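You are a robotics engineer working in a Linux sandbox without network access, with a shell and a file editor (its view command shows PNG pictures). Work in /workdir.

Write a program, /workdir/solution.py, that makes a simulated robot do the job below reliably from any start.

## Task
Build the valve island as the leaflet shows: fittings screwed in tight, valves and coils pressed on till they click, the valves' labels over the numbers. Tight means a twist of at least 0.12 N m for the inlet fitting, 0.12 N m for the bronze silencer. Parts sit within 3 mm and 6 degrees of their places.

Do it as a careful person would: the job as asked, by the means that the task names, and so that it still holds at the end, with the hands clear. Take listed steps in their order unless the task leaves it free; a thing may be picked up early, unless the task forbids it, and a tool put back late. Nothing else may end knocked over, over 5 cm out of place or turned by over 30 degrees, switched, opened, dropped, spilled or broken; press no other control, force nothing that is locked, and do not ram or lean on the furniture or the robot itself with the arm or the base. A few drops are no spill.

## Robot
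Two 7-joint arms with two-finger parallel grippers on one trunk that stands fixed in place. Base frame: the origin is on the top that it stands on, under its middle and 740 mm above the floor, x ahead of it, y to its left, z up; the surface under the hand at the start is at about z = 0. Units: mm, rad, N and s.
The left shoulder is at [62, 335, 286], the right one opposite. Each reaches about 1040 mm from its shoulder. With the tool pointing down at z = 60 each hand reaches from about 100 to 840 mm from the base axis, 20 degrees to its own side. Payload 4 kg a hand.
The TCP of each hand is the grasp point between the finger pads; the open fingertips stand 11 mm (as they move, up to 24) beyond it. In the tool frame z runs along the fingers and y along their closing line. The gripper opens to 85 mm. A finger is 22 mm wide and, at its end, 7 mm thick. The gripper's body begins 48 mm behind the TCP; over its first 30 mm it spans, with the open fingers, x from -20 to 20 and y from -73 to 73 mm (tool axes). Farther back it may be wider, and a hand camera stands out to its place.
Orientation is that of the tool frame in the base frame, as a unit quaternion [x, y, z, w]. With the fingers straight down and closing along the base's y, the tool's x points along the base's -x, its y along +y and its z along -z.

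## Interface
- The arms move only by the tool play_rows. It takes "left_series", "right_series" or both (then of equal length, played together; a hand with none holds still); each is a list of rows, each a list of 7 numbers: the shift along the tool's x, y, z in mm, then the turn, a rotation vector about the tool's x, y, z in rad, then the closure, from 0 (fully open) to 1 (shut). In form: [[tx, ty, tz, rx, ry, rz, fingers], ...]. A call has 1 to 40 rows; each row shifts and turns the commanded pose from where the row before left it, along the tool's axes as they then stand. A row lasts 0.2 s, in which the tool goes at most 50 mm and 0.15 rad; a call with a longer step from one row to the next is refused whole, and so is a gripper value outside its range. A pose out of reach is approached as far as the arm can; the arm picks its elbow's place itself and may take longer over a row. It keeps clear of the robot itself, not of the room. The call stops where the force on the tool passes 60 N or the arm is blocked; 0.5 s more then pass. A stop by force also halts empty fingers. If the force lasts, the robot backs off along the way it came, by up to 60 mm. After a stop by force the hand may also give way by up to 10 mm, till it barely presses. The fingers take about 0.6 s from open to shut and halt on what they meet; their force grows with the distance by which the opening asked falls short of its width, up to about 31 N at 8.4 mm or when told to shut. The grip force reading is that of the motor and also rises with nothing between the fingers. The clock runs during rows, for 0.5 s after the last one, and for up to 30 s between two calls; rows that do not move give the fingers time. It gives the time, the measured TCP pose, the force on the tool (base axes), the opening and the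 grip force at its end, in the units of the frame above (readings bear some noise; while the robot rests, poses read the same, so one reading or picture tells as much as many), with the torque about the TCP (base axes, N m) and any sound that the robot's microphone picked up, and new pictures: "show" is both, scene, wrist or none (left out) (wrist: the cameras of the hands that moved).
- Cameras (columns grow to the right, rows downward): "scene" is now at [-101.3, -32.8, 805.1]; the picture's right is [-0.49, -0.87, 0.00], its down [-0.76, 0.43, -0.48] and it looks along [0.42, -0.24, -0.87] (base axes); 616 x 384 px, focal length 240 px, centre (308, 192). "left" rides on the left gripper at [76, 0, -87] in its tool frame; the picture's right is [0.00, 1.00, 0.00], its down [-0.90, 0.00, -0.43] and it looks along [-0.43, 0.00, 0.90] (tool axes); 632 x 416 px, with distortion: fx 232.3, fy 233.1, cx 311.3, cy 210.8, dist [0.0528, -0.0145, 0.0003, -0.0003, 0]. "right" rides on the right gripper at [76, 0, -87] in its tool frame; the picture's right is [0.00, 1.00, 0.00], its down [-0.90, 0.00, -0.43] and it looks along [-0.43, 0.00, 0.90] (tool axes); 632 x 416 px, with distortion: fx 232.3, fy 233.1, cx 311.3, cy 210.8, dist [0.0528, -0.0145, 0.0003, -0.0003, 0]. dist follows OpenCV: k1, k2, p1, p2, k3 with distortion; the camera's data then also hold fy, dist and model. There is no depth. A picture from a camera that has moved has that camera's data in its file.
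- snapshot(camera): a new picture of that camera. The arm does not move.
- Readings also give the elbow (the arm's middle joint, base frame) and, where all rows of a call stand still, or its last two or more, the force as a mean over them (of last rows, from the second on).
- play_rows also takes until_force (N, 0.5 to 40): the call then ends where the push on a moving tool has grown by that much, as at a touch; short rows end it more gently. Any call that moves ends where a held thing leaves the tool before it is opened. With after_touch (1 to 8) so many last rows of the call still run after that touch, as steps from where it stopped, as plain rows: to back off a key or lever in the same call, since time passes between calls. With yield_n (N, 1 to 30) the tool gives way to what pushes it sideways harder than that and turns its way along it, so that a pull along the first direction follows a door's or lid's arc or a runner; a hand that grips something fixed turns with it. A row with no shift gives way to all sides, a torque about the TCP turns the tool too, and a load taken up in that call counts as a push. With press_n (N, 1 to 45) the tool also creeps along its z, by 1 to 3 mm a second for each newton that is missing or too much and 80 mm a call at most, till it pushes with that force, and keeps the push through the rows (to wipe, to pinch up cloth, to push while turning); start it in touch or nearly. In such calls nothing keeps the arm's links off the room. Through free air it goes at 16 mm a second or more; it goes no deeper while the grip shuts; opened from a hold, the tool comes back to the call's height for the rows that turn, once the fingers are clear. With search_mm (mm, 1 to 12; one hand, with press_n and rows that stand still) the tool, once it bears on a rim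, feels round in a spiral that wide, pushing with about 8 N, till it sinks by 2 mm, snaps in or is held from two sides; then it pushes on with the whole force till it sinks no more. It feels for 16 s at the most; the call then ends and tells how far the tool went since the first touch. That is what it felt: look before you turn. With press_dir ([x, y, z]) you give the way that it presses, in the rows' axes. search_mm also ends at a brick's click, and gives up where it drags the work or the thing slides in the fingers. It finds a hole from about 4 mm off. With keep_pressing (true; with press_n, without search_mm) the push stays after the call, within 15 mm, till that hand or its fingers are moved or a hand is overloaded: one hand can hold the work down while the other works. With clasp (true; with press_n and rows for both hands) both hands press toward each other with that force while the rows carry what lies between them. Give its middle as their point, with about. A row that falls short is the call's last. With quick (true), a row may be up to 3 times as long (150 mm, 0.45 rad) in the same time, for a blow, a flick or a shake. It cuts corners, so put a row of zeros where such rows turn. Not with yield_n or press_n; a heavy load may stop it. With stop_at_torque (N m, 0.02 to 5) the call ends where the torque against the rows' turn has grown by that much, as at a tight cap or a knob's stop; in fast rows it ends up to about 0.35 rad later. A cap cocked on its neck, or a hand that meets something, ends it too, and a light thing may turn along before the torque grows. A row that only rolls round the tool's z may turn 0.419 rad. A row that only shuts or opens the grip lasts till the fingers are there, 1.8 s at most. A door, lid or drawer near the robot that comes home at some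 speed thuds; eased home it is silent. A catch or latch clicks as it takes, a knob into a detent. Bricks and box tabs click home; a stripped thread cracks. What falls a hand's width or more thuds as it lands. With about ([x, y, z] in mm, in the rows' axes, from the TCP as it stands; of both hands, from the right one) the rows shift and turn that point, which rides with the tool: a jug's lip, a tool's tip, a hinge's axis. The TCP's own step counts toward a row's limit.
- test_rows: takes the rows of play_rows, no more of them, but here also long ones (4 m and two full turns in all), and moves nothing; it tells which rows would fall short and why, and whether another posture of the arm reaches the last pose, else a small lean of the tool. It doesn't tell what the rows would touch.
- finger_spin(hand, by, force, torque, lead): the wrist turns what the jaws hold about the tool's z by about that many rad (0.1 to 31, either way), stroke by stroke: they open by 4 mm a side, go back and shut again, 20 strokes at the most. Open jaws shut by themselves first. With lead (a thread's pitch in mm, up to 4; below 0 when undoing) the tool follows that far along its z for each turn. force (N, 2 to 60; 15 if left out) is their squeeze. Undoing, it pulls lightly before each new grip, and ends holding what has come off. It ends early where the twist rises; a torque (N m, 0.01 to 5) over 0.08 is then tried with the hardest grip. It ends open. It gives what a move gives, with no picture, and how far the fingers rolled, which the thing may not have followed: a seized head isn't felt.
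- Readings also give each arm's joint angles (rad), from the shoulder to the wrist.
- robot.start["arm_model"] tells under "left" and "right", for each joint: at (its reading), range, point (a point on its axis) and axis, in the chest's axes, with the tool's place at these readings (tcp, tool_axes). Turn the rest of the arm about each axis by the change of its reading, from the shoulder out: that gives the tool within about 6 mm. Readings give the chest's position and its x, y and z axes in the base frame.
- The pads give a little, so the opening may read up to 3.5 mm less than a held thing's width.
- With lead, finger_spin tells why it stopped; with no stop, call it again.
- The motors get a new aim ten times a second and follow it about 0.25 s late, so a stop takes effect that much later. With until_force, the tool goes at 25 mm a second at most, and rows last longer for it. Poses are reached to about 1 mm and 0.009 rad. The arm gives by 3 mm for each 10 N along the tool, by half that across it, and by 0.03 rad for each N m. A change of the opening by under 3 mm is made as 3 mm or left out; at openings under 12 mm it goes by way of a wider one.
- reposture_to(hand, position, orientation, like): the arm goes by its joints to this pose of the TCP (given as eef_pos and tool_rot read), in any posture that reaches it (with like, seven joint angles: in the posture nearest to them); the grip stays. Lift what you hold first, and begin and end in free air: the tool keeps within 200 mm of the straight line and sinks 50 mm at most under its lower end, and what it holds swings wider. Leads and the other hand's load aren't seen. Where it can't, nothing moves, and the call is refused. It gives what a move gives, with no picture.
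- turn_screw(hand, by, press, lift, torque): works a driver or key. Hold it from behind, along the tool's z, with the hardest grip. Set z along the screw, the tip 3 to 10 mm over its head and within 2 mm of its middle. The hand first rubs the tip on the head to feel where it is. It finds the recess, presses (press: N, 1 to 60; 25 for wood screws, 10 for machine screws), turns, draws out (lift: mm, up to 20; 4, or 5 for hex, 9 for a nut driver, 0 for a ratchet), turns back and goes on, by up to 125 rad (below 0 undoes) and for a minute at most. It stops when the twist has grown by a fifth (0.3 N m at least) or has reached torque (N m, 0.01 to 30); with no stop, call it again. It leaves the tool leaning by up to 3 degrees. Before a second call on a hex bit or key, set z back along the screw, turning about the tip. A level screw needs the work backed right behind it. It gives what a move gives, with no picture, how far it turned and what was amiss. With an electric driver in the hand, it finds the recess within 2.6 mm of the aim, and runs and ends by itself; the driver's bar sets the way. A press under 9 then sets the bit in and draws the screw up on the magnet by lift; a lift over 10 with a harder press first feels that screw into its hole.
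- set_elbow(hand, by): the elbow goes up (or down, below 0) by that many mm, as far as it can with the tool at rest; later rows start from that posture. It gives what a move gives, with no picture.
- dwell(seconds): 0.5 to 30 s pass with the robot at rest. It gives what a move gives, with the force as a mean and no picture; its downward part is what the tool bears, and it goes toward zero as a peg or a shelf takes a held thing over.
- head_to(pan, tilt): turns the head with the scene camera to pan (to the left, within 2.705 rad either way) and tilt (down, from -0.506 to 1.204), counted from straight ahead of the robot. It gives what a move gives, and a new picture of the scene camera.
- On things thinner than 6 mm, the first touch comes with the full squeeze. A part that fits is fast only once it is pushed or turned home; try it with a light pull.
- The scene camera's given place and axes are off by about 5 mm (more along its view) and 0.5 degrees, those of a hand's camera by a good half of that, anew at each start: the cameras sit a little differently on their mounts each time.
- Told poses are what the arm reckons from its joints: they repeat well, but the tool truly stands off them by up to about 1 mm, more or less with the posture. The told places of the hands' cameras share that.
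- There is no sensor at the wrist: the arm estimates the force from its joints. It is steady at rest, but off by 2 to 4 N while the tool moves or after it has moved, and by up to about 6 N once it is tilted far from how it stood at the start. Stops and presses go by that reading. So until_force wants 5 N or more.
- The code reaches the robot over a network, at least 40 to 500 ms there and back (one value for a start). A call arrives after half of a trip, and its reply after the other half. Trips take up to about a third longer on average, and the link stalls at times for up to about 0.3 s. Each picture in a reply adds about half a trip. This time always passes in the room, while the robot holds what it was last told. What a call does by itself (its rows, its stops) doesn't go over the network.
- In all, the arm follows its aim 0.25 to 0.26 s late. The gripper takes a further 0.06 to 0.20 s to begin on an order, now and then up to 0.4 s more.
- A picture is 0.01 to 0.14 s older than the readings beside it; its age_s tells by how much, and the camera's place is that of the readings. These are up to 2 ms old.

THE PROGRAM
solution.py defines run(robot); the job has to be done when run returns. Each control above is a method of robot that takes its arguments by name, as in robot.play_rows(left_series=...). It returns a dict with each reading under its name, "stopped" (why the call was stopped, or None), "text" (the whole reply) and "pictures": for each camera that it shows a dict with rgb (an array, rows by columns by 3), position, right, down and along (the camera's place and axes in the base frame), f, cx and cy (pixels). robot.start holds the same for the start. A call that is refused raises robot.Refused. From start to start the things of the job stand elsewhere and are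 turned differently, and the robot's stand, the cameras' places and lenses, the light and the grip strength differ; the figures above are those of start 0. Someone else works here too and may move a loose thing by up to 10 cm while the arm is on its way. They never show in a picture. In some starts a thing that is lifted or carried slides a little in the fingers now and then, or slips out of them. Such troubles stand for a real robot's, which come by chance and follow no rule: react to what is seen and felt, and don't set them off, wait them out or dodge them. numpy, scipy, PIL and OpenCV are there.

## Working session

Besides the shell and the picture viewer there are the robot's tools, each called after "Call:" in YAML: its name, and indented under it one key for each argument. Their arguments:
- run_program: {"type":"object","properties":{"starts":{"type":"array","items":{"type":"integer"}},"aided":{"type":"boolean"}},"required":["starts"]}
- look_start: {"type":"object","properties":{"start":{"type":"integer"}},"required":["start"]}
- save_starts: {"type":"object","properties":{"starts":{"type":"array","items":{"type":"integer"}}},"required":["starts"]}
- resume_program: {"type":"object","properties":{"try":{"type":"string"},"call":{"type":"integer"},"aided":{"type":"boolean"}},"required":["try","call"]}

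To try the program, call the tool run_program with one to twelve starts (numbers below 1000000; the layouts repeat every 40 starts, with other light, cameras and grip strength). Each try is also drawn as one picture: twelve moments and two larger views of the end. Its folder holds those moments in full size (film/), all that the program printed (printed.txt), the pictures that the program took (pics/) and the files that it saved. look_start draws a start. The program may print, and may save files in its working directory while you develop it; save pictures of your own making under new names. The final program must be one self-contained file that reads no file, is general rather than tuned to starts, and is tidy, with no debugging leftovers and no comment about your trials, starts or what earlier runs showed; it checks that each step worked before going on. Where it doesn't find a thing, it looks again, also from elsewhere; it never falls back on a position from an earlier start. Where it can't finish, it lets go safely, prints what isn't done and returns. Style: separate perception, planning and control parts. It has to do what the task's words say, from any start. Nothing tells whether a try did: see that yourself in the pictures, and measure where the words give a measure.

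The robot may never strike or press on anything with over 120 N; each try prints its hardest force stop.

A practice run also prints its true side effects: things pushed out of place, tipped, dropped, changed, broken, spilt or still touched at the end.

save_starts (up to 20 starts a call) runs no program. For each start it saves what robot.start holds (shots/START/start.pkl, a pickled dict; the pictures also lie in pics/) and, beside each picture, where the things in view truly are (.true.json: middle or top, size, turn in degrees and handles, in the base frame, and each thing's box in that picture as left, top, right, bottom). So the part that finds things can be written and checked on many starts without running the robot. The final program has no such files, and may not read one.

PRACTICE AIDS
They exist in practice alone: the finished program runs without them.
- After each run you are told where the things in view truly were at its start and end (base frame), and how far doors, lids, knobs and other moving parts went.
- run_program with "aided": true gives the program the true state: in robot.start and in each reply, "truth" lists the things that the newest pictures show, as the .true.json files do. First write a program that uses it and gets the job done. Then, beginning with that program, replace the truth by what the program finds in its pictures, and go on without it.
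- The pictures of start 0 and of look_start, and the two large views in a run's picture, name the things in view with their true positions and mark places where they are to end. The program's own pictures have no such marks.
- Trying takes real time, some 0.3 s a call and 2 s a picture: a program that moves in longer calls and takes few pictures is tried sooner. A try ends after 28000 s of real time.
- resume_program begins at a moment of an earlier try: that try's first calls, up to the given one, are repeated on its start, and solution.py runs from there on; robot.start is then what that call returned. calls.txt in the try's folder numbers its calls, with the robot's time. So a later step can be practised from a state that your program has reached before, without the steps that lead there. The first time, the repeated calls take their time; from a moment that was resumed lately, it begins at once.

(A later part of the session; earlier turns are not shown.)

Call:
run_program:
  starts: [7000,7001,7004,7007,7011,7014,7015,7016,7020,7026,7029,7036]
  aided: false

```text
start 7000: the program ran to its end; ended at 1758 s after 779 calls; force stops 0; side effects: none; picture: runs/046_start7000/film.png
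truly, at the start (base frame, mm): red valve middle [501.0, -64.0, 10.0], turned -147.0 degrees; white valve middle [145.0, 79.0, 10.0], turned -86.0 degrees; blue valve middle [165.0, -275.0, 10.0], turned 119.0 degrees; yellow valve middle [362.0, -161.0, 10.0], turned -89.0 degrees; green valve middle [280.0, 12.0, 10.0], turned -117.0 degrees; orange valve middle [110.0, -154.0, 10.0], turned -80.0 degrees; solenoid coil middle [450.0, -368.0, 11.0], turned -94.0 degrees; solenoid coil middle [314.0, -587.0, 11.0], turned 12.0 degrees; solenoid coil middle [553.0, -751.0, 11.0], turned -2.0 degrees; solenoid coil middle [433.0, -424.0, 11.0], turned -157.0 degrees; solenoid coil middle [523.0, -666.0, 11.0], turned 146.0 degrees; solenoid coil middle [413.0, -321.0, 11.0], turned 65.0 degrees; inlet fitting middle [462.0, -485.0, 12.0], turned 109.0 degrees; bronze silencer middle [336.0, -368.0, 11.0], turned -51.0 degrees; bronze silencer middle [350.0, -414.0, 11.0], turned 130.0 degrees; valve island leaflet middle [623.0, -406.0, 133.0], turned -94.0 degrees
truly, at the end (base frame, mm): red valve middle [265.0, -235.0, 54.0], turned -90.0 degrees; white valve middle [265.0, -273.0, 54.0], turned -90.0 degrees; blue valve middle [265.0, -311.0, 54.0], turned -90.0 degrees; yellow valve middle [265.0, -349.0, 54.0], turned -90.0 degrees; green valve middle [265.0, -387.0, 54.0], turned -90.0 degrees; orange valve middle [265.0, -425.0, 54.0], turned -90.0 degrees; solenoid coil middle [238.0, -311.0, 67.0], turned -136.0 degrees; solenoid coil middle [292.0, -273.0, 67.0], turned -155.0 degrees; solenoid coil middle [292.0, -349.0, 67.0], turned -175.0 degrees; solenoid coil middle [292.0, -387.0, 67.0], turned 12.0 degrees; solenoid coil middle [238.0,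 -425.0, 67.0], turned 88.0 degrees; solenoid coil middle [292.0, -311.0, 67.0], turned 173.0 degrees; solenoid coil middle [292.0, -425.0, 67.0], turned -154.0 degrees; solenoid coil middle [238.0, -235.0, 67.0], turned 34.0 degrees; solenoid coil middle [292.0, -235.0, 67.0], turned -137.0 degrees; inlet fitting middle [265.0, -187.0, 40.0], turned 1.0 degrees
The inlet fitting is fitted.
The silencer 1 is fitted.
Setback: the right arm did not reach its posture: stopped (right hand): the held thing left the tool; the commanded pose is now the measured one
Setback: the right arm did not reach its posture: stopped (right hand): the held thing left the tool; the commanded pose is now the measured one
Setback: the silencer is not tight yet
The silencer 2 is fitted.
Setback: the right hand fell short: stopped in row 5 (right hand): the held thing left the tool; the commanded pose is now the measured one
The red valve at station 1 is fitted.
The white valve at station 2 is fitted.
The blue valve at station 3 is fitted.
The yellow valve at station 4 is fitted.
Setback: the left hand fell short: stopped in row 6 (left hand): the held thing left the tool; the commanded pose is now the measured one
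The green valve at station 5 is fitted.
The orange valve at station 6 is fitted.
The rear coil at station 1 is fitted.
The front coil at station 1 is fitted.
The rear coil at station 2 is fitted.
The rear coil at station 3 is fitted.
The front coil at station 3 is fitted.
The rear coil at station 4 is fitted.
The rear coil at station 5 is fitted.
The rear coil at station 6 is fitted.
The front coil at station 6 is fitted.
The valve island is built.

start 7001: the program ran to its end; ended at 1647 s after 722 calls; force stops 0; side effects: none; picture: runs/046_start7001/film.png
truly, at the start (base frame, mm): red valve middle [319.0, 300.0, 10.0], turned -143.0 degrees; white valve middle [169.0, 385.0, 10.0], turned 111.0 degrees; blue valve middle [158.0, 158.0, 24.0], turned 0.0 degrees; yellow valve middle [399.0, 56.0, 10.0], turned 102.0 degrees; green valve middle [395.0, 389.0, 10.0], turned 7.0 degrees; orange valve middle [498.0, 404.0, 10.0], turned -64.0 degrees; solenoid coil middle [-19.0, -211.0, 11.0], turned -104.0 degrees; solenoid coil middle [219.0, -384.0, 11.0], turned 66.0 degrees; solenoid coil middle [205.0, -214.0, 11.0], turned -16.0 degrees; solenoid coil middle [280.0, -248.0, 11.0], turned 145.0 degrees; solenoid coil middle [146.0, -59.0, 11.0], turned 177.0 degrees; solenoid coil middle [307.0, -297.0, 11.0], turned -74.0 degrees; solenoid coil middle [278.0, -81.0, 11.0], turned 128.0 degrees; solenoid coil middle [274.0, -19.0, 11.0], turned 123.0 degrees; solenoid coil middle [315.0, -168.0, 11.0], turned 152.0 degrees; inlet fitting middle [390.0, -22.0, 12.0], turned -41.0 degrees
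truly, at the end (base frame, mm): red valve middle [215.0, 115.0, 54.0], turned -90.0 degrees; white valve middle [215.0, 77.0, 54.0], turned -90.0 degrees; blue valve middle [215.0, 39.0, 54.0], turned -90.0 degrees; yellow valve middle [215.0, 1.0, 54.0], turned -90.0 degrees; green valve middle [215.0, -37.0, 54.0], turned -90.0 degrees; orange valve middle [215.0, -75.0, 54.0], turned -90.0 degrees; solenoid coil middle [242.0, -75.0, 67.0], turned -75.0 degrees; solenoid coil middle [188.0, -75.0, 67.0], turned 35.0 degrees; solenoid coil middle [188.0, 39.0, 67.0], turned 14.0 degrees; solenoid coil middle [242.0, 1.0, 67.0], turned 174.0 degrees; solenoid coil middle [242.0, 78.0, 67.0], turned -122.0 degrees; solenoid coil middle [242.0, -37.0, 67.0], turned -44.0 degrees; solenoid coil middle [242.0, 115.0, 67.0], turned 128.0 degrees; solenoid coil middle [188.0, 115.0, 67.0], turned 123.0 degrees; solenoid coil middle [242.0, 39.0, 67.0], turned 152.0 degrees; inlet fitting middle [215.0, 163.0, 40.0], turned 148.0 degrees
The inlet fitting is fitted.
The silencer 1 is fitted.
The silencer 2 is fitted.
The red valve at station 1 is fitted.
The white valve at station 2 is fitted.
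The blue valve at station 3 is fitted.
The yellow valve at station 4 is fitted.
The green valve at station 5 is fitted.
The orange valve at station 6 is fitted.
The rear coil at station 1 is fitted.
The front coil at station 1 is fitted.
The rear coil at station 2 is fitted.
The rear coil at station 3 is fitted.
The front coil at station 3 is fitted.
The rear coil at station 4 is fitted.
The rear coil at station 5 is fitted.
The rear coil at station 6 is fitted.
The front coil at station 6 is fitted.
The valve island is built.

start 7004: the program ran to its end; ended at 1927 s after 784 calls; force stops 0; side effects: none; picture: runs/046_start7004/film.png
truly, at the start (base frame, mm): red valve middle [272.0, 244.0, 24.0], turned -178.0 degrees; white valve middle [84.0, 217.0, 10.0], turned -107.0 degrees; blue valve middle [364.0, 223.0, 10.0], turned 138.0 degrees; yellow valve middle [220.0, 394.0, 10.0], turned -147.0 degrees; green valve middle [266.0, 547.0, 10.0], turned -15.0 degrees; orange valve middle [497.0, 434.0, 10.0], turned -127.0 degrees; solenoid coil middle [229.0, -255.0, 11.0], turned 177.0 degrees; solenoid coil middle [328.0, 84.0, 11.0], turned 133.0 degrees; solenoid coil middle [138.0, -90.0, 11.0], turned 131.0 degrees; solenoid coil middle [142.0, 94.0, 11.0], turned -85.0 degrees; solenoid coil middle [289.0, -299.0, 11.0], turned -177.0 degrees; solenoid coil middle [413.0, 112.0, 11.0], turned 143.0 degrees; solenoid coil middle [258.0, -34.0, 11.0], turned -20.0 degrees; solenoid coil middle [30.0, -164.0, 11.0], turned 157.0 degrees; solenoid coil middle [555.0, -98.0, 11.0], turned 95.0 degrees; inlet fitting middle [-33.0, 89.0, 12.0], turned -8.0 degrees
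truly, at the end (base frame, mm): red valve middle [215.0, 265.0, 54.0], turned -90.0 degrees; white valve middle [215.0, 227.0, 54.0], turned -90.0 degrees; blue valve middle [215.0, 189.0, 54.0], turned -90.0 degrees; yellow valve middle [215.0, 151.0, 54.0], turned -90.0 degrees; green valve middle [215.0, 113.0, 54.0], turned -90.0 degrees; orange valve middle [215.0, 75.0, 54.0], turned -90.0 degrees; solenoid coil middle [242.0, 75.0, 67.0], turned -94.0 degrees; solenoid coil middle [188.0, 266.0, 67.0], turned 103.0 degrees; solenoid coil middle [188.0, 189.0, 67.0], turned 69.0 degrees; solenoid coil middle [242.0, 266.0, 67.0], turned -115.0 degrees; solenoid coil middle [188.0, 75.0, 67.0], turned -178.0 degrees; solenoid coil middle [242.0, 227.0, 67.0], turned -157.0 degrees; solenoid coil middle [242.0, 189.0, 67.0], turned -50.0 degrees; solenoid coil middle [242.0, 151.0, 67.0], turned 97.0 degrees; solenoid coil middle [242.0, 113.0, 67.0], turned 124.0 degrees; inlet fitting middle [215.0, 313.0, 40.0], turned 173.0 degrees
The inlet fitting is fitted.
The silencer 1 is fitted.
Setback: the coil is not where it was
The silencer 2 is fitted.
The red valve at station 1 is fitted.
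The white valve at station 2 is fitted.
The blue valve at station 3 is fitted.
The yellow valve at station 4 is fitted.
The green valve at station 5 is fitted.
The orange valve at station 6 is fitted.
The rear coil at station 1 is fitted.
The front coil at station 1 is fitted.
The rear coil at station 2 is fitted.
The rear coil at station 3 is fitted.
The front coil at station 3 is fitted.
The rear coil at station 4 is fitted.
The rear coil at station 5 is fitted.
The rear coil at station 6 is fitted.
The front coil at station 6 is fitted.
The valve island is built.

start 7007: the program ran to its end; ended at 2195 s after 875 calls; force stops 0; side effects: none; picture: runs/046_start7007/film.png
truly, at the start (base frame, mm): red valve middle [346.0, -373.0, 10.0], turned -54.0 degrees; white valve middle [273.0, -111.0, 10.0], turned -96.0 degrees; blue valve middle [422.0, -258.0, 10.0], turned 2.0 degrees; yellow valve middle [207.0, 47.0, 10.0], turned -30.0 degrees; green valve middle [95.0, -241.0, 10.0], turned -173.0 degrees; orange valve middle [73.0, -98.0, 10.0], turned 55.0 degrees; solenoid coil middle [232.0, -857.0, 11.0], turned -30.0 degrees; solenoid coil middle [327.0, -702.0, 11.0], turned -16.0 degrees; solenoid coil middle [590.0, -656.0, 11.0], turned 64.0 degrees; solenoid coil middle [328.0, -532.0, 11.0], turned -112.0 degrees; solenoid coil middle [86.0, -671.0, 11.0], turned 126.0 degrees; solenoid coil middle [491.0, -829.0, 11.0], turned 8.0 degrees; solenoid coil middle [352.0, -584.0, 11.0], turned 94.0 degrees; solenoid coil middle [135.0, -611.0, 11.0], turned -145.0 degrees; solenoid coil middle [328.0, -819.0, 11.0], turned -36.0 degrees; inlet fitting middle [224.0, -787.0, 12.0], turned -6.0 degrees
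truly, at the end (base frame, mm): red valve middle [265.0, -335.0, 54.0], turned -90.0 degrees; white valve middle [265.0, -373.0, 54.0], turned -90.0 degrees; blue valve middle [265.0, -411.0, 54.0], turned -90.0 degrees; yellow valve middle [265.0, -449.0, 54.0], turned -90.0 degrees; green valve middle [265.0, -487.0, 54.0], turned -90.0 degrees; orange valve middle [265.0, -525.0, 54.0], turned -90.0 degrees; solenoid coil middle [292.0, -525.0, 67.0], turned 31.0 degrees; solenoid coil middle [292.0, -411.0, 67.0], turned 45.0 degrees; solenoid coil middle [292.0, -487.0, 67.0], turned 124.0 degrees; solenoid coil middle [292.0, -335.0, 67.0], turned -79.0 degrees; solenoid coil middle [238.0, -411.0, 67.0], turned 154.0 degrees; solenoid coil middle [238.0, -525.0, 67.0], turned 97.0 degrees; solenoid coil middle [238.0, -335.0, 67.0], turned -177.0 degrees; solenoid coil middle [292.0, -373.0, 67.0], turned -134.0 degrees; solenoid coil middle [292.0, -449.0, 67.0], turned 54.0 degrees; inlet fitting middle [265.0, -287.0, 40.0], turned 61.0 degrees
The inlet fitting is fitted.
The silencer 1 is fitted.
Setback: the silencer wants another grasp
Setback: the right arm did not reach its posture: stopped (right hand): the held thing left the tool; the commanded pose is now the measured one
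Setback: the fingers missed the silencer
Setback: the fingers missed the silencer
Setback: the fingers missed the silencer
Setback: the silencer wants another grasp
The silencer 2 is fitted.
The red valve at station 1 is fitted.
The white valve at station 2 is fitted.
Setback: the right arm did not reach its posture: stopped (right hand): the held thing left the tool; the commanded pose is now the measured one
The blue valve at station 3 is fitted.
The yellow valve at station 4 is fitted.
Setback: the right arm did not reach its posture: stopped (right hand): the held thing left the tool; the commanded pose is now the measured one
Setback: the right hand fell short: stopped in row 11 (right hand): the held thing left the tool; the commanded pose is now the measured one
The green valve at station 5 is fitted.
Setback: the right hand fell short: stopped in row 14 (right hand): the held thing left the tool; the commanded pose is now the measured one
Setback: the orange valve wants another grasp
The orange valve at station 6 is fitted.
The rear coil at station 1 is fitted.
The front coil at station 1 is fitted.
Setback: the right hand fell short: stopped in row 6 (right hand): the held thing left the tool; the commanded pose is now the measured one
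The rear coil at station 2 is fitted.
The rear coil at station 3 is fitted.
The front coil at station 3 is fitted.
The rear coil at station 4 is fitted.
The rear coil at station 5 is fitted.
The rear coil at station 6 is fitted.
The front coil at station 6 is fitted.
The valve island is built.

start 7011: the program ran to its end; ended at 2053 s after 832 calls; force stops 0; side effects: none; picture: runs/046_start7011/film.png
truly, at the start (base frame, mm): red valve middle [374.0, 130.0, 10.0], turned 102.0 degrees; blue valve middle [340.0, 376.0, 10.0], turned -76.0 degrees; yellow valve middle [99.0, 137.0, 10.0], turned -135.0 degrees; green valve middle [450.0, 246.0, 10.0], turned 89.0 degrees; orange valve middle [467.0, 436.0, 10.0], turned -23.0 degrees; solenoid coil middle [373.0, -172.0, 11.0], turned -24.0 degrees; solenoid coil middle [426.0, -16.0, 11.0], turned -150.0 degrees; solenoid coil middle [517.0, -243.0, 11.0], turned 117.0 degrees; solenoid coil middle [448.0, 151.0, 11.0], turned 132.0 degrees; solenoid coil middle [177.0, -9.0, 11.0], turned 28.0 degrees; solenoid coil middle [296.0, -134.0, 11.0], turned -111.0 degrees; solenoid coil middle [150.0, 60.0, 11.0], turned 31.0 degrees; solenoid coil middle [352.0, -26.0, 11.0], turned 78.0 degrees; solenoid coil middle [211.0, -103.0, 11.0], turned 39.0 degrees; inlet fitting middle [488.0, -330.0, 12.0], turned 107.0 degrees; bronze silencer middle [524.0, -166.0, 11.0], turned -38.0 degrees
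truly, at the end (base frame, mm): red valve middle [265.0, 215.0, 54.0], turned -90.0 degrees; white valve middle [265.0, 177.0, 54.0], turned -90.0 degrees; blue valve middle [265.0, 139.0, 54.0], turned -90.0 degrees; yellow valve middle [265.0, 101.0, 54.0], turned -90.0 degrees; green valve middle [265.0, 63.0, 54.0], turned -90.0 degrees; orange valve middle [265.0, 25.0, 54.0], turned -90.0 degrees; solenoid coil middle [292.0, 25.0, 67.0], turned -54.0 degrees; solenoid coil middle [238.0, 139.0, 67.0], turned -92.0 degrees; solenoid coil middle [238.0, 25.0, 67.0], turned 62.0 degrees; solenoid coil middle [238.0, 215.0, 67.0], turned -138.0 degrees; solenoid coil middle [292.0, 139.0, 67.0], turned 57.0 degrees; solenoid coil middle [292.0, 63.0, 67.0], turned -111.0 degrees; solenoid coil middle [292.0, 177.0, 67.0], turned 31.0 degrees; solenoid coil middle [292.0, 215.0, 67.0], turned 46.0 degrees; solenoid coil middle [292.0, 101.0, 67.0], turned 40.0 degrees; inlet fitting middle [265.0, 263.0, 40.0], turned 1.0 degrees
The inlet fitting is fitted.
Setback: the right arm did not reach its posture: stopped (right hand): the held thing left the tool; the commanded pose is now the measured one
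Setback: the silencer did not get down to its place
Setback: the silencer did not get down to its place
The silencer 1 is fitted.
The silencer 2 is fitted.
The red valve at station 1 is fitted.
Setback: the left hand fell short: stopped in row 14 (left hand): the held thing left the tool; the commanded pose is now the measured one
Setback: the white valve wants another grasp
Setback: the left hand fell short: stopped in row 14 (left hand): the held thing left the tool; the commanded pose is now the measured one
Setback: the left hand fell short: stopped in row 8 (left hand): the held thing left the tool; the commanded pose is now the measured one
The white valve at station 2 is fitted.
Setback: the left hand fell short: stopped in row 14 (left hand): the held thing left the tool; the commanded pose is now the measured one
The blue valve at station 3 is fitted.
Setback: the right hand fell short: stopped in row 6 (right hand): the held thing left the tool; the commanded pose is now the measured one
The yellow valve at station 4 is fitted.
Setback: the right hand fell short: out of reach
The green valve at station 5 is fitted.
The orange valve at station 6 is fitted.
The rear coil at station 1 is fitted.
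The front coil at station 1 is fitted.
The rear coil at station 2 is fitted.
Setback: the coil wants another grasp
The rear coil at station 3 is fitted.
The front coil at station 3 is fitted.
The rear coil at station 4 is fitted.
The rear coil at station 5 is fitted.
The rear coil at station 6 is fitted.
The front coil at station 6 is fitted.
The valve island is built.

start 7014: the program ran to its end; ended at 1876 s after 825 calls; force stops 0; side effects: none; picture: runs/046_start7014/film.png
truly, at the start (base frame, mm): red valve middle [243.0, 315.0, 10.0], turned 69.0 degrees; white valve middle [60.0, 154.0, 10.0], turned 135.0 degrees; blue valve middle [464.0, 400.0, 10.0], turned -173.0 degrees; yellow valve middle [369.0, 58.0, 10.0], turned 147.0 degrees; green valve middle [384.0, 245.0, 10.0], turned 85.0 degrees; orange valve middle [351.0, 357.0, 10.0], turned 42.0 degrees; solenoid coil middle [44.0, -96.0, 11.0], turned 110.0 degrees; solenoid coil middle [320.0, -249.0, 11.0], turned -129.0 degrees; solenoid coil middle [270.0, -341.0, 11.0], turned 40.0 degrees; solenoid coil middle [273.0, -165.0, 11.0], turned -70.0 degrees; solenoid coil middle [525.0, -397.0, 11.0], turned -135.0 degrees; solenoid coil middle [290.0, -443.0, 11.0], turned -107.0 degrees; solenoid coil middle [238.0, -386.0, 11.0], turned 32.0 degrees; solenoid coil middle [77.0, 35.0, 11.0], turned 110.0 degrees; solenoid coil middle [244.0, -284.0, 11.0], turned 74.0 degrees; inlet fitting middle [183.0, -264.0, 12.0], turned 150.0 degrees
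truly, at the end (base frame, mm): red valve middle [215.0, 65.0, 54.0], turned -90.0 degrees; white valve middle [215.0, 27.0, 54.0], turned -90.0 degrees; blue valve middle [215.0, -11.0, 54.0], turned -90.0 degrees; yellow valve middle [215.0, -49.0, 54.0], turned -90.0 degrees; green valve middle [215.0, -87.0, 54.0], turned -90.0 degrees; orange valve middle [215.0, -125.0, 54.0], turned -90.0 degrees; solenoid coil middle [188.0, 65.0, 67.0], turned 111.0 degrees; solenoid coil middle [242.0, 27.0, 67.0], turned -69.0 degrees; solenoid coil middle [188.0, -11.0, 67.0], turned 99.0 degrees; solenoid coil middle [242.0, 65.0, 67.0], turned -72.0 degrees; solenoid coil middle [242.0, -125.0, 67.0], turned 165.0 degrees; solenoid coil middle [242.0, -87.0, 67.0], turned -136.0 degrees; solenoid coil middle [242.0, -49.0, 67.0], turned 31.0 degrees; solenoid coil middle [188.0, -125.0, 67.0], turned 110.0 degrees; solenoid coil middle [242.0, -11.0, 67.0], turned 134.0 degrees; inlet fitting middle [215.0, 113.0, 40.0], turned -144.0 degrees
The inlet fitting is fitted.
The silencer 1 is fitted.
Setback: the silencer is not where it was
Setback: the silencer wants another grasp
The silencer 2 is fitted.
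Setback: the red valve wants another grasp
The red valve at station 1 is fitted.
The white valve at station 2 is fitted.
The blue valve at station 3 is fitted.
The yellow valve at station 4 is fitted.
The green valve at station 5 is fitted.
Setback: the left hand fell short: stopped in row 6 (left hand): the held thing left the tool; the commanded pose is now the measured one
The orange valve at station 6 is fitted.
Setback: the left hand fell short: stopped in row 7 (left hand): the held thing left the tool; the commanded pose is now the measured one
The rear coil at station 1 is fitted.
Setback: the coil wants another grasp
Setback: the coil wants another grasp
The front coil at station 1 is fitted.
The rear coil at station 2 is fitted.
The rear coil at station 3 is fitted.
The front coil at station 3 is fitted.
The rear coil at station 4 is fitted.
The rear coil at station 5 is fitted.
The rear coil at station 6 is fitted.
The front coil at station 6 is fitted.
The valve island is built.

start 7015: the program ran to its end; ended at 1719 s after 703 calls; force stops 0; side effects: none; picture: runs/046_start7015/film.png
truly, at the start (base frame, mm): red valve middle [86.0, 64.0, 10.0], turned -40.0 degrees; white valve middle [248.0, 385.0, 10.0], turned 145.0 degrees; yellow valve middle [403.0, 356.0, 10.0], turned -87.0 degrees; green valve middle [428.0, 175.0, 10.0], turned -30.0 degrees; orange valve middle [74.0, 217.0, 10.0], turned -134.0 degrees; solenoid coil middle [182.0, 2.0, 11.0], turned -42.0 degrees; solenoid coil middle [295.0, -254.0, 11.0], turned -102.0 degrees; solenoid coil middle [360.0, -43.0, 11.0], turned 71.0 degrees; solenoid coil middle [191.0, -306.0, 11.0], turned 43.0 degrees; solenoid coil middle [102.0, -107.0, 11.0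], turned 137.0 degrees; solenoid coil middle [291.0, -300.0, 11.0], turned 94.0 degrees; solenoid coil middle [332.0, 27.0, 11.0], turned -19.0 degrees; solenoid coil middle [365.0, -211.0, 11.0], turned 146.0 degrees; solenoid coil middle [400.0, -5.0, 11.0], turned 0.0 degrees; inlet fitting middle [347.0, 78.0, 12.0], turned 101.0 degrees; bronze silencer middle [106.0, -208.0, 11.0], turned 179.0 degrees
truly, at the end (base frame, mm): red valve middle [265.0, 115.0, 54.0], turned -90.0 degrees; white valve middle [265.0, 77.0, 54.0], turned -90.0 degrees; blue valve middle [265.0, 39.0, 54.0], turned -90.0 degrees; yellow valve middle [265.0, 1.0, 54.0], turned -90.0 degrees; green valve middle [265.0, -37.0, 54.0], turned -90.0 degrees; orange valve middle [265.0, -75.0, 54.0], turned -90.0 degrees; solenoid coil middle [292.0, 77.0, 67.0], turned -70.0 degrees; solenoid coil middle [292.0, -37.0, 67.0], turned -73.0 degrees; solenoid coil middle [292.0, 115.0, 67.0], turned 71.0 degrees; solenoid coil middle [238.0, -75.0, 67.0], turned 73.0 degrees; solenoid coil middle [238.0, 39.0, 67.0], turned 166.0 degrees; solenoid coil middle [292.0, -75.0, 67.0], turned 125.0 degrees; solenoid coil middle [238.0, 115.0, 67.0], turned -48.0 degrees; solenoid coil middle [292.0, 1.0, 67.0], turned 122.0 degrees; solenoid coil middle [292.0, 39.0, 67.0], turned -26.0 degrees; inlet fitting middle [265.0, 163.0, 40.0], turned -35.0 degrees
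Setback: the fingers missed the inlet fitting
The inlet fitting is fitted.
The silencer 1 is fitted.
The silencer 2 is fitted.
The red valve at station 1 is fitted.
The white valve at station 2 is fitted.
The blue valve at station 3 is fitted.
The yellow valve at station 4 is fitted.
The green valve at station 5 is fitted.
The orange valve at station 6 is fitted.
The rear coil at station 1 is fitted.
The front coil at station 1 is fitted.
The rear coil at station 2 is fitted.
The rear coil at station 3 is fitted.
The front coil at station 3 is fitted.
The rear coil at station 4 is fitted.
The rear coil at station 5 is fitted.
The rear coil at station 6 is fitted.
The front coil at station 6 is fitted.
The valve island is built.

start 7016: the program ran to its end; ended at 1623 s after 704 calls; force stops 0; side effects: none; picture: runs/046_start7016/film.png
truly, at the start (base frame, mm): red valve middle [410.0, -32.0, 10.0], turned 94.0 degrees; white valve middle [412.0, 158.0, 10.0], turned 166.0 degrees; blue valve middle [299.0, 294.0, 10.0], turned 99.0 degrees; yellow valve middle [262.0, 111.0, 10.0], turned -23.0 degrees; green valve middle [147.0, 193.0, 10.0], turned 73.0 degrees; orange valve middle [435.0, 262.0, 10.0], turned 98.0 degrees; solenoid coil middle [375.0, -289.0, 11.0], turned -45.0 degrees; solenoid coil middle [105.0, -153.0, 11.0], turned -152.0 degrees; solenoid coil middle [337.0, -408.0, 11.0], turned -62.0 degrees; solenoid coil middle [548.0, -401.0, 11.0], turned 60.0 degrees; solenoid coil middle [260.0, -417.0, 11.0], turned -180.0 degrees; solenoid coil middle [217.0, -320.0, 11.0], turned -36.0 degrees; solenoid coil middle [194.0, -266.0, 11.0], turned -175.0 degrees; solenoid coil middle [343.0, -135.0, 11.0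], turned 125.0 degrees; inlet fitting middle [454.0, -271.0, 12.0], turned 115.0 degrees; bronze silencer middle [496.0, -428.0, 11.0], turned 8.0 degrees
truly, at the end (base frame, mm): red valve middle [265.0, -35.0, 54.0], turned -90.0 degrees; white valve middle [265.0, -73.0, 54.0], turned -90.0 degrees; blue valve middle [265.0, -111.0, 54.0], turned -90.0 degrees; yellow valve middle [265.0, -149.0, 54.0], turned -90.0 degrees; green valve middle [265.0, -187.0, 54.0], turned -90.0 degrees; orange valve middle [265.0, -225.0, 54.0], turned -90.0 degrees; solenoid coil middle [238.0, -225.0, 67.0], turned -8.0 degrees; solenoid coil middle [292.0, -111.0, 67.0], turned -14.0 degrees; solenoid coil middle [292.0, -73.0, 67.0], turned -87.0 degrees; solenoid coil middle [292.0, -187.0, 67.0], turned -92.0 degrees; solenoid coil middle [292.0, -225.0, 67.0], turned -151.0 degrees; solenoid coil middle [292.0, -148.0, 67.0], turned 150.0 degrees; solenoid coil middle [238.0, -111.0, 67.0], turned -8.0 degrees; solenoid coil middle [292.0, -35.0, 67.0], turned -116.0 degrees; solenoid coil middle [238.0, -35.0, 67.0], turned 125.0 degrees; inlet fitting middle [265.0, 13.0, 40.0], turned 107.0 degrees
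The inlet fitting is fitted.
The silencer 1 is fitted.
Setback: the fingers missed the silencer
The silencer 2 is fitted.
The red valve at station 1 is fitted.
The white valve at station 2 is fitted.
The blue valve at station 3 is fitted.
The yellow valve at station 4 is fitted.
The green valve at station 5 is fitted.
The orange valve at station 6 is fitted.
The rear coil at station 1 is fitted.
The front coil at station 1 is fitted.
The rear coil at station 2 is fitted.
The rear coil at station 3 is fitted.
The front coil at station 3 is fitted.
The rear coil at station 4 is fitted.
The rear coil at station 5 is fitted.
The rear coil at station 6 is fitted.
The front coil at station 6 is fitted.
The valve island is built.

start 7020: the program ran to its end; ended at 1545 s after 653 calls; force stops 0; side effects: none; picture: runs/046_start7020/film.png
truly, at the start (base frame, mm): red valve middle [411.0, 206.0, 10.0], turned 174.0 degrees; blue valve middle [385.0, 325.0, 10.0], turned 159.0 degrees; yellow valve middle [267.0, 444.0, 10.0], turned -89.0 degrees; green valve middle [92.0, 186.0, 10.0], turned -119.0 degrees; orange valve middle [394.0, 565.0, 10.0], turned 126.0 degrees; solenoid coil middle [328.0, 10.0, 11.0], turned -41.0 degrees; solenoid coil middle [486.0, -206.0, 11.0], turned 172.0 degrees; solenoid coil middle [197.0, 195.0, 11.0], turned -116.0 degrees; solenoid coil middle [374.0, -109.0, 11.0], turned -116.0 degrees; solenoid coil middle [402.0, -238.0, 11.0], turned -72.0 degrees; solenoid coil middle [95.0, -100.0, 11.0], turned 34.0 degrees; solenoid coil middle [338.0, 54.0, 11.0], turned 0.0 degrees; solenoid coil middle [337.0, 221.0, 11.0], turned 96.0 degrees; inlet fitting middle [135.0, -217.0, 12.0], turned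 -79.0 degrees; bronze silencer middle [304.0, -85.0, 11.0], turned 78.0 degrees; bronze silencer middle [387.0, 10.0, 11.0], turned -76.0 degrees
truly, at the end (base frame, mm): red valve middle [265.0, 265.0, 54.0], turned -90.0 degrees; white valve middle [265.0, 227.0, 54.0], turned -90.0 degrees; blue valve middle [265.0, 189.0, 54.0], turned -90.0 degrees; yellow valve middle [265.0, 151.0, 54.0], turned -90.0 degrees; green valve middle [265.0, 113.0, 54.0], turned -90.0 degrees; orange valve middle [265.0, 75.0, 54.0], turned -90.0 degrees; solenoid coil middle [292.0, 189.0, 67.0], turned 21.0 degrees; solenoid coil middle [238.0, 189.0, 67.0], turned 85.0 degrees; solenoid coil middle [238.0, 75.0, 67.0], turned -154.0 degrees; solenoid coil middle [292.0, 227.0, 67.0], turned -175.0 degrees; solenoid coil middle [292.0, 151.0, 67.0], turned -116.0 degrees; solenoid coil middle [292.0, 75.0, 67.0], turned -72.0 degrees; solenoid coil middle [292.0, 113.0, 67.0], turned 63.0 degrees; solenoid coil middle [292.0, 265.0, 67.0], turned -31.0 degrees; solenoid coil middle [238.0, 265.0, 67.0], turned 96.0 degrees; inlet fitting middle [265.0, 313.0, 40.0], turned -122.0 degrees
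The inlet fitting is fitted.
The silencer 1 is fitted.
The silencer 2 is fitted.
The red valve at station 1 is fitted.
The white valve at station 2 is fitted.
The blue valve at station 3 is fitted.
The yellow valve at station 4 is fitted.
The green valve at station 5 is fitted.
The orange valve at station 6 is fitted.
The rear coil at station 1 is fitted.
The front coil at station 1 is fitted.
The rear coil at station 2 is fitted.
Setback: the coil wants another grasp
The rear coil at station 3 is fitted.
The front coil at station 3 is fitted.
The rear coil at station 4 is fitted.
The rear coil at station 5 is fitted.
The rear coil at station 6 is fitted.
The front coil at station 6 is fitted.
The valve island is built.

start 7026: the program ran to its end; ended at 1940 s after 877 calls; force stops 0; side effects: none; picture: runs/046_start7026/film.png
truly, at the start (base frame, mm): red valve middle [392.0, 318.0, 10.0], turned -81.0 degrees; white valve middle [332.0, 150.0, 10.0], turned 94.0 degrees; blue valve middle [379.0, 51.0, 10.0], turned 72.0 degrees; yellow valve middle [186.0, 441.0, 10.0], turned -158.0 degrees; green valve middle [459.0, 440.0, 10.0], turned 30.0 degrees; orange valve middle [53.0, 217.0, 10.0], turned -111.0 degrees; solenoid coil middle [350.0, -171.0, 11.0], turned -26.0 degrees; solenoid coil middle [96.0, 88.0, 11.0], turned -143.0 degrees; solenoid coil middle [127.0, -198.0, 11.0], turned 43.0 degrees; solenoid coil middle [335.0, -336.0, 11.0], turned -57.0 degrees; solenoid coil middle [261.0, -102.0, 11.0], turned 74.0 degrees; solenoid coil middle [518.0, -331.0, 11.0], turned -173.0 degrees; solenoid coil middle [458.0, -38.0, 11.0], turned -105.0 degrees; solenoid coil middle [500.0, -110.0, 11.0], turned -4.0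 degrees; solenoid coil middle [370.0, -27.0, 11.0], turned -119.0 degrees; inlet fitting middle [406.0, 136.0, 12.0], turned -175.0 degrees
truly, at the end (base frame, mm): red valve middle [265.0, 215.0, 54.0], turned -90.0 degrees; white valve middle [265.0, 177.0, 54.0], turned -90.0 degrees; blue valve middle [265.0, 139.0, 54.0], turned -90.0 degrees; yellow valve middle [265.0, 101.0, 54.0], turned -90.0 degrees; green valve middle [265.0, 63.0, 54.0], turned -90.0 degrees; orange valve middle [265.0, 25.0, 54.0], turned -90.0 degrees; solenoid coil middle [238.0, 139.0, 67.0], turned 64.0 degrees; solenoid coil middle [238.0, 215.0, 67.0], turned -112.0 degrees; solenoid coil middle [292.0, 101.0, 67.0], turned 44.0 degrees; solenoid coil middle [292.0, 25.0, 67.0], turned -86.0 degrees; solenoid coil middle [292.0, 139.0, 67.0], turned 104.0 degrees; solenoid coil middle [238.0, 25.0, 67.0], turned 98.0 degrees; solenoid coil middle [292.0, 177.0, 67.0], turned 14.0 degrees; solenoid coil middle [292.0, 63.0, 67.0], turned 26.0 degrees; solenoid coil middle [292.0, 215.0, 67.0], turned -118.0 degrees; inlet fitting middle [265.0, 263.0, 40.0], turned 151.0 degrees
The inlet fitting is fitted.
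The silencer 1 is fitted.
Setback: the silencer wants another grasp
The silencer 2 is fitted.
Setback: the left arm did not reach its posture: stopped (left hand): the held thing left the tool; the commanded pose is now the measured one
The red valve at station 1 is fitted.
The white valve at station 2 is fitted.
The blue valve at station 3 is fitted.
Setback: the fingers did not get down to the yellow valve
Setback: the fingers did not get down to the yellow valve
Setback: the fingers did not get down to the yellow valve
Setback: the left hand fell short: stopped in row 14 (left hand): the held thing left the tool; the commanded pose is now the measured one
Setback: the yellow valve wants another grasp
Setback: the yellow valve is not where it was
Setback: the left hand fell short: stopped in row 4 (left hand): the held thing left the tool; the commanded pose is now the measured one
Setback: the left arm did not reach its posture: stopped (left hand): the held thing left the tool; the commanded pose is now the measured one
Setback: the left arm did not reach its posture: stopped (left hand): the held thing left the tool; the commanded pose is now the measured one
Setback: the left hand fell short: stopped in row 9 (left hand): the held thing left the tool; the commanded pose is now the measured one
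Setback: the left arm did not reach its posture: stopped (left hand): the held thing left the tool; the commanded pose is now the measured one
Setback: the left hand fell short: stopped in row 10 (left hand): the held thing left the tool; the commanded pose is now the measured one
The yellow valve at station 4 is fitted.
The green valve at station 5 is fitted.
The orange valve at station 6 is fitted.
The rear coil at station 1 is fitted.
The front coil at station 1 is fitted.
The rear coil at station 2 is fitted.
The rear coil at station 3 is fitted.
The front coil at station 3 is fitted.
The rear coil at station 4 is fitted.
The rear coil at station 5 is fitted.
The rear coil at station 6 is fitted.
The front coil at station 6 is fitted.
The valve island is built.

start 7029: the program ran to its end; ended at 2132 s after 738 calls; force stops 0; side effects: none; picture: runs/046_start7029/film.png
truly, at the start (base frame, mm): red valve middle [445.0, 453.0, 10.0], turned -48.0 degrees; white valve middle [323.0, 192.0, 10.0], turned 176.0 degrees; blue valve middle [343.0, 406.0, 10.0], turned -20.0 degrees; yellow valve middle [324.0, 307.0, 10.0], turned 27.0 degrees; green valve middle [98.0, 179.0, 10.0], turned 0.0 degrees; orange valve middle [173.0, 421.0, 10.0], turned 99.0 degrees; solenoid coil middle [318.0, -285.0, 11.0], turned 11.0 degrees; solenoid coil middle [242.0, -407.0, 11.0], turned 65.0 degrees; solenoid coil middle [345.0, -90.0, 11.0], turned -10.0 degrees; solenoid coil middle [319.0, -16.0, 11.0], turned 57.0 degrees; solenoid coil middle [289.0, -97.0, 11.0], turned 121.0 degrees; solenoid coil middle [323.0, -191.0, 11.0], turned -19.0 degrees; solenoid coil middle [123.0, -96.0, 11.0], turned -17.0 degrees; solenoid coil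 middle [245.0, -312.0, 11.0], turned 10.0 degrees; inlet fitting middle [350.0, 35.0, 12.0], turned -179.0 degrees; bronze silencer middle [528.0, -117.0, 11.0], turned -41.0 degrees
truly, at the end (base frame, mm): red valve middle [215.0, 165.0, 54.0], turned -90.0 degrees; white valve middle [215.0, 127.0, 54.0], turned -90.0 degrees; blue valve middle [215.0, 89.0, 54.0], turned -90.0 degrees; yellow valve middle [215.0, 51.0, 54.0], turned -90.0 degrees; green valve middle [215.0, 13.0, 54.0], turned -90.0 degrees; orange valve middle [215.0, -25.0, 54.0], turned -90.0 degrees; solenoid coil middle [242.0, 51.0, 67.0], turned 41.0 degrees; solenoid coil middle [188.0, -25.0, 67.0], turned 125.0 degrees; solenoid coil middle [242.0, 89.0, 67.0], turned -39.0 degrees; solenoid coil middle [188.0, 165.0, 67.0], turned 87.0 degrees; solenoid coil middle [242.0, 127.0, 67.0], turned 90.0 degrees; solenoid coil middle [188.0, 89.0, 67.0], turned 41.0 degrees; solenoid coil middle [242.0, 165.0, 67.0], turned 74.0 degrees; solenoid coil middle [242.0, -25.0, 67.0], turned 129.0 degrees; solenoid coil middle [242.0, 13.0, 67.0], turned 70.0 degrees; inlet fitting middle [215.0, 213.0, 40.0], turned -121.0 degrees
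The inlet fitting is fitted.
The silencer 1 is fitted.
The silencer 2 is fitted.
The red valve at station 1 is fitted.
The white valve at station 2 is fitted.
The blue valve at station 3 is fitted.
The yellow valve at station 4 is fitted.
The green valve at station 5 is fitted.
The orange valve at station 6 is fitted.
The rear coil at station 1 is fitted.
The front coil at station 1 is fitted.
The rear coil at station 2 is fitted.
The rear coil at station 3 is fitted.
The front coil at station 3 is fitted.
The rear coil at station 4 is fitted.
The rear coil at station 5 is fitted.
The rear coil at station 6 is fitted.
The front coil at station 6 is fitted.
The valve island is built.

start 7036: the program ran to its end; ended at 1666 s after 700 calls; force stops 0; side effects: none; picture: runs/046_start7036/film.png
truly, at the start (base frame, mm): red valve middle [417.0, -145.0, 10.0], turned 94.0 degrees; white valve middle [112.0, 123.0, 10.0], turned 32.0 degrees; blue valve middle [163.0, -117.0, 10.0], turned 14.0 degrees; yellow valve middle [111.0, -16.0, 10.0], turned 12.0 degrees; green valve middle [475.0, 200.0, 10.0], turned -167.0 degrees; orange valve middle [351.0, 44.0, 10.0], turned -159.0 degrees; solenoid coil middle [542.0, -503.0, 11.0], turned 77.0 degrees; solenoid coil middle [333.0, -411.0, 11.0], turned 20.0 degrees; solenoid coil middle [324.0, -331.0, 11.0], turned 171.0 degrees; solenoid coil middle [393.0, -602.0, 11.0], turned -34.0 degrees; solenoid coil middle [455.0, -346.0, 11.0], turned -123.0 degrees; solenoid coil middle [66.0, -498.0, 11.0], turned 2.0 degrees; solenoid coil middle [195.0, -292.0, 11.0], turned 98.0 degrees; solenoid coil middle [109.0, -269.0, 11.0], turned -4.0 degrees; solenoid coil middle [486.0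, -507.0, 11.0], turned 149.0 degrees; inlet fitting middle [502.0, -653.0, 12.0], turned 163.0 degrees
truly, at the end (base frame, mm): red valve middle [265.0, -135.0, 54.0], turned -90.0 degrees; white valve middle [265.0, -173.0, 54.0], turned -90.0 degrees; blue valve middle [265.0, -212.0, 54.0], turned -90.0 degrees; yellow valve middle [265.0, -249.0, 54.0], turned -90.0 degrees; green valve middle [265.0, -287.0, 54.0], turned -90.0 degrees; orange valve middle [265.0, -325.0, 54.0], turned -90.0 degrees; solenoid coil middle [292.0, -325.0, 67.0], turned 107.0 degrees; solenoid coil middle [238.0, -212.0, 67.0], turned 49.0 degrees; solenoid coil middle [292.0, -135.0, 67.0], turned -154.0 degrees; solenoid coil middle [238.0, -325.0, 67.0], turned -35.0 degrees; solenoid coil middle [292.0, -212.0, 67.0], turned -154.0 degrees; solenoid coil middle [292.0, -249.0, 67.0], turned 152.0 degrees; solenoid coil middle [238.0, -135.0, 67.0], turned 129.0 degrees; solenoid coil middle [292.0, -173.0, 67.0], turned 25.0 degrees; solenoid coil middle [292.0, -287.0, 67.0], turned -150.0 degrees; inlet fitting middle [265.0, -87.0, 40.0], turned -35.0 degrees
The inlet fitting is fitted.
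The silencer 1 is fitted.
The silencer 2 is fitted.
The red valve at station 1 is fitted.
The white valve at station 2 is fitted.
The blue valve at station 3 is fitted.
Setback: the yellow valve wants another grasp
The yellow valve at station 4 is fitted.
The green valve at station 5 is fitted.
The orange valve at station 6 is fitted.
The rear coil at station 1 is fitted.
The front coil at station 1 is fitted.
The rear coil at station 2 is fitted.
The rear coil at station 3 is fitted.
The front coil at station 3 is fitted.
The rear coil at station 4 is fitted.
The rear coil at station 5 is fitted.
The rear coil at station 6 is fitted.
The front coil at station 6 is fitted.
The valve island is built.
```

```bash
cd /workdir && md5sum solution.py && ls runs | tail -20 && export OMP_NUM_THREADS=1 && timeout 560 python3 tmp/silv.py runs/046_* 2>&1 | tail -40
```

```text
9c428aaccf820b8aefadc4a2eb07a8d6  solution.py
045_start9010
045_start9017
045_start9018
045_start9019
045_start9021
045_start9022
045_start9024
045_start9025
046_start7000
046_start7001
046_start7004
046_start7007
046_start7011
046_start7014
046_start7015
046_start7016
046_start7020
046_start7026
046_start7029
046_start7036
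046_start7000 inlet fitting +0.5 (13) silencer 1 +0.0 (21) silencer 2 +0.0 (17)
046_start7001 inlet fitting -0.5 (11) silencer 1 -1.0 (21) silencer 2 -1.0 (18)
046_start7004 inlet fitting +1.0 (12) silencer 1 +0.0 (17) silencer 2 +0.0 (18)
046_start7007 inlet fitting +1.0 (11) silencer 1 +0.0 (16) silencer 2 +0.5 (20)
046_start7011 inlet fitting +0.5 (9) silencer 1 +0.0 (20) silencer 2 +0.0 (18)
046_start7014 inlet fitting +0.5 (20) silencer 1 +0.0 (17) silencer 2 +0.0 (14)
046_start7015 inlet fitting +0.5 (15) silencer 1 +0.0 (23) silencer 2 +0.0 (18)
046_start7016 inlet fitting +0.5 (13) silencer 1 +0.0 (17) silencer 2 +0.5 (12)
046_start7020 inlet fitting +0.5 (15) silencer 1 -0.5 (19) silencer 2 +0.0 (19)
046_start7026 inlet fitting +1.0 (9) silencer 1 +0.5 (16) silencer 2 +0.0 (14)
046_start7029 inlet fitting +1.0 (17) silencer 1 +0.0 (19) silencer 2 +0.0 (15)
046_start7036 inlet fitting +1.0 (15) silencer 1 +0.0 (18) silencer 2 +1.0 (15)
```

```bash
cd /workdir && ls runs/046_start7026 runs/046_start7026/film && ls runs/046_start7000 && cat runs/046_start7026/printed.txt | tail -30
```

```text
runs/046_start7026:
calls.txt
film
film.png
pics
printed.txt
solution.py

runs/046_start7026/film:
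00_0s.png
01_81s.png
02_291s.png
03_596s.png
04_1037s.png
05_1170s.png
06_1347s.png
07_1466s.png
08_1638s.png
09_1735s.png
10_1828s.png
11_1940s.png
calls.txt
film
film.png
pics
printed.txt
solution.py
The silencer 2 is fitted.
Setback: the left arm did not reach its posture: stopped (left hand): the held thing left the tool; the commanded pose is now the measured one
The red valve at station 1 is fitted.
The white valve at station 2 is fitted.
The blue valve at station 3 is fitted.
Setback: the fingers did not get down to the yellow valve
Setback: the fingers did not get down to the yellow valve
Setback: the fingers did not get down to the yellow valve
Setback: the left hand fell short: stopped in row 14 (left hand): the held thing left the tool; the commanded pose is now the measured one
Setback: the yellow valve wants another grasp
Setback: the yellow valve is not where it was
Setback: the left hand fell short: stopped in row 4 (left hand): the held thing left the tool; the commanded pose is now the measured one
Setback: the left arm did not reach its posture: stopped (left hand): the held thing left the tool; the commanded pose is now the measured one
Setback: the left arm did not reach its posture: stopped (left hand): the held thing left the tool; the commanded pose is now the measured one
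Setback: the left hand fell short: stopped in row 9 (left hand): the held thing left the tool; the commanded pose is now the measured one
Setback: the left arm did not reach its posture: stopped (left hand): the held thing left the tool; the commanded pose is now the measured one
Setback: the left hand fell short: stopped in row 10 (left hand): the held thing left the tool; the commanded pose is now the measured one
The yellow valve at station 4 is fitted.
The green valve at station 5 is fitted.
The orange valve at station 6 is fitted.
The rear coil at station 1 is fitted.
The front coil at station 1 is fitted.
The rear coil at station 2 is fitted.
The rear coil at station 3 is fitted.
The front coil at station 3 is fitted.
The rear coil at station 4 is fitted.
The rear coil at station 5 is fitted.
The rear coil at station 6 is fitted.
The front coil at station 6 is fitted.
The valve island is built.
```

View /workdir/runs/046_start7026/film.png

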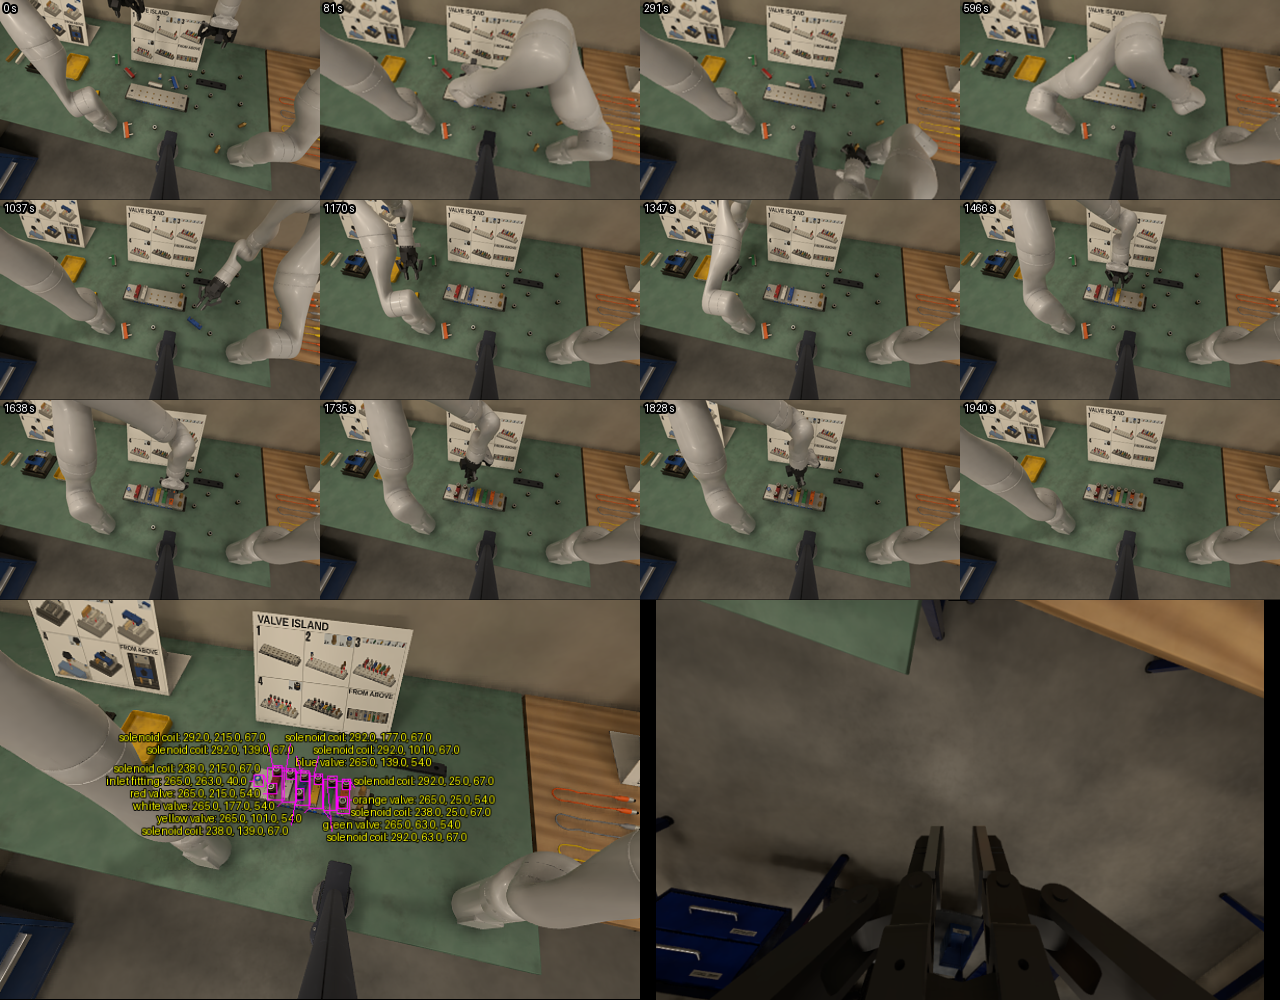

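```bash
cd /workdir && ls runs | sed 's/.*start//' | sed 's/[^0-9].*//' | sort -n | uniq | tr '\n' ' '; echo; echo "layouts in 046:"; for s in 7000 7001 7004 7007 7011 7014 7015 7016 7020 7026 7029 7036; do echo -n "$((s%40)) "; done; echo; df -h /workdir | tail -1
```

```text
0 1 2 3 4 5 40 41 42 43 44 45 47 48 49 50 51 52 53 54 55 56 57 58 59 60 61 62 63 64 65 66 67 68 69 70 71 72 73 74 75 77 78 79 80 81 82 84 87 88 89 90 91 94 95 96 97 98 99 100 101 102 103 104 105 106 107 108 109 110 111 114 116 120 121 122 123 124 125 126 127 132 133 134 135 141 146 147 156 160 161 164 165 166 167 174 176 196 199 200 201 204 215 1002 1003 1006 2008 2009 4010 4011 4016 5007 5014 5016 5020 5029 6002 6503 6506 7000 7001 7004 7007 7011 7014 7015 7016 7020 7026 7029 7036 8009 8017 8022 8028 9001 9002 9003 9004 9005 9006 9008 9009 9010 9012 9013 9015 9016 9017 9018 9019 9021 9022 9023 9024 9025 9030 9031 9032 9033 9034 9035 9036 9037 9038 
layouts in 046:
0 1 4 7 11 14 15 16 20 26 29 36 
/dev/vda        252G   19G   64G  23% /
```

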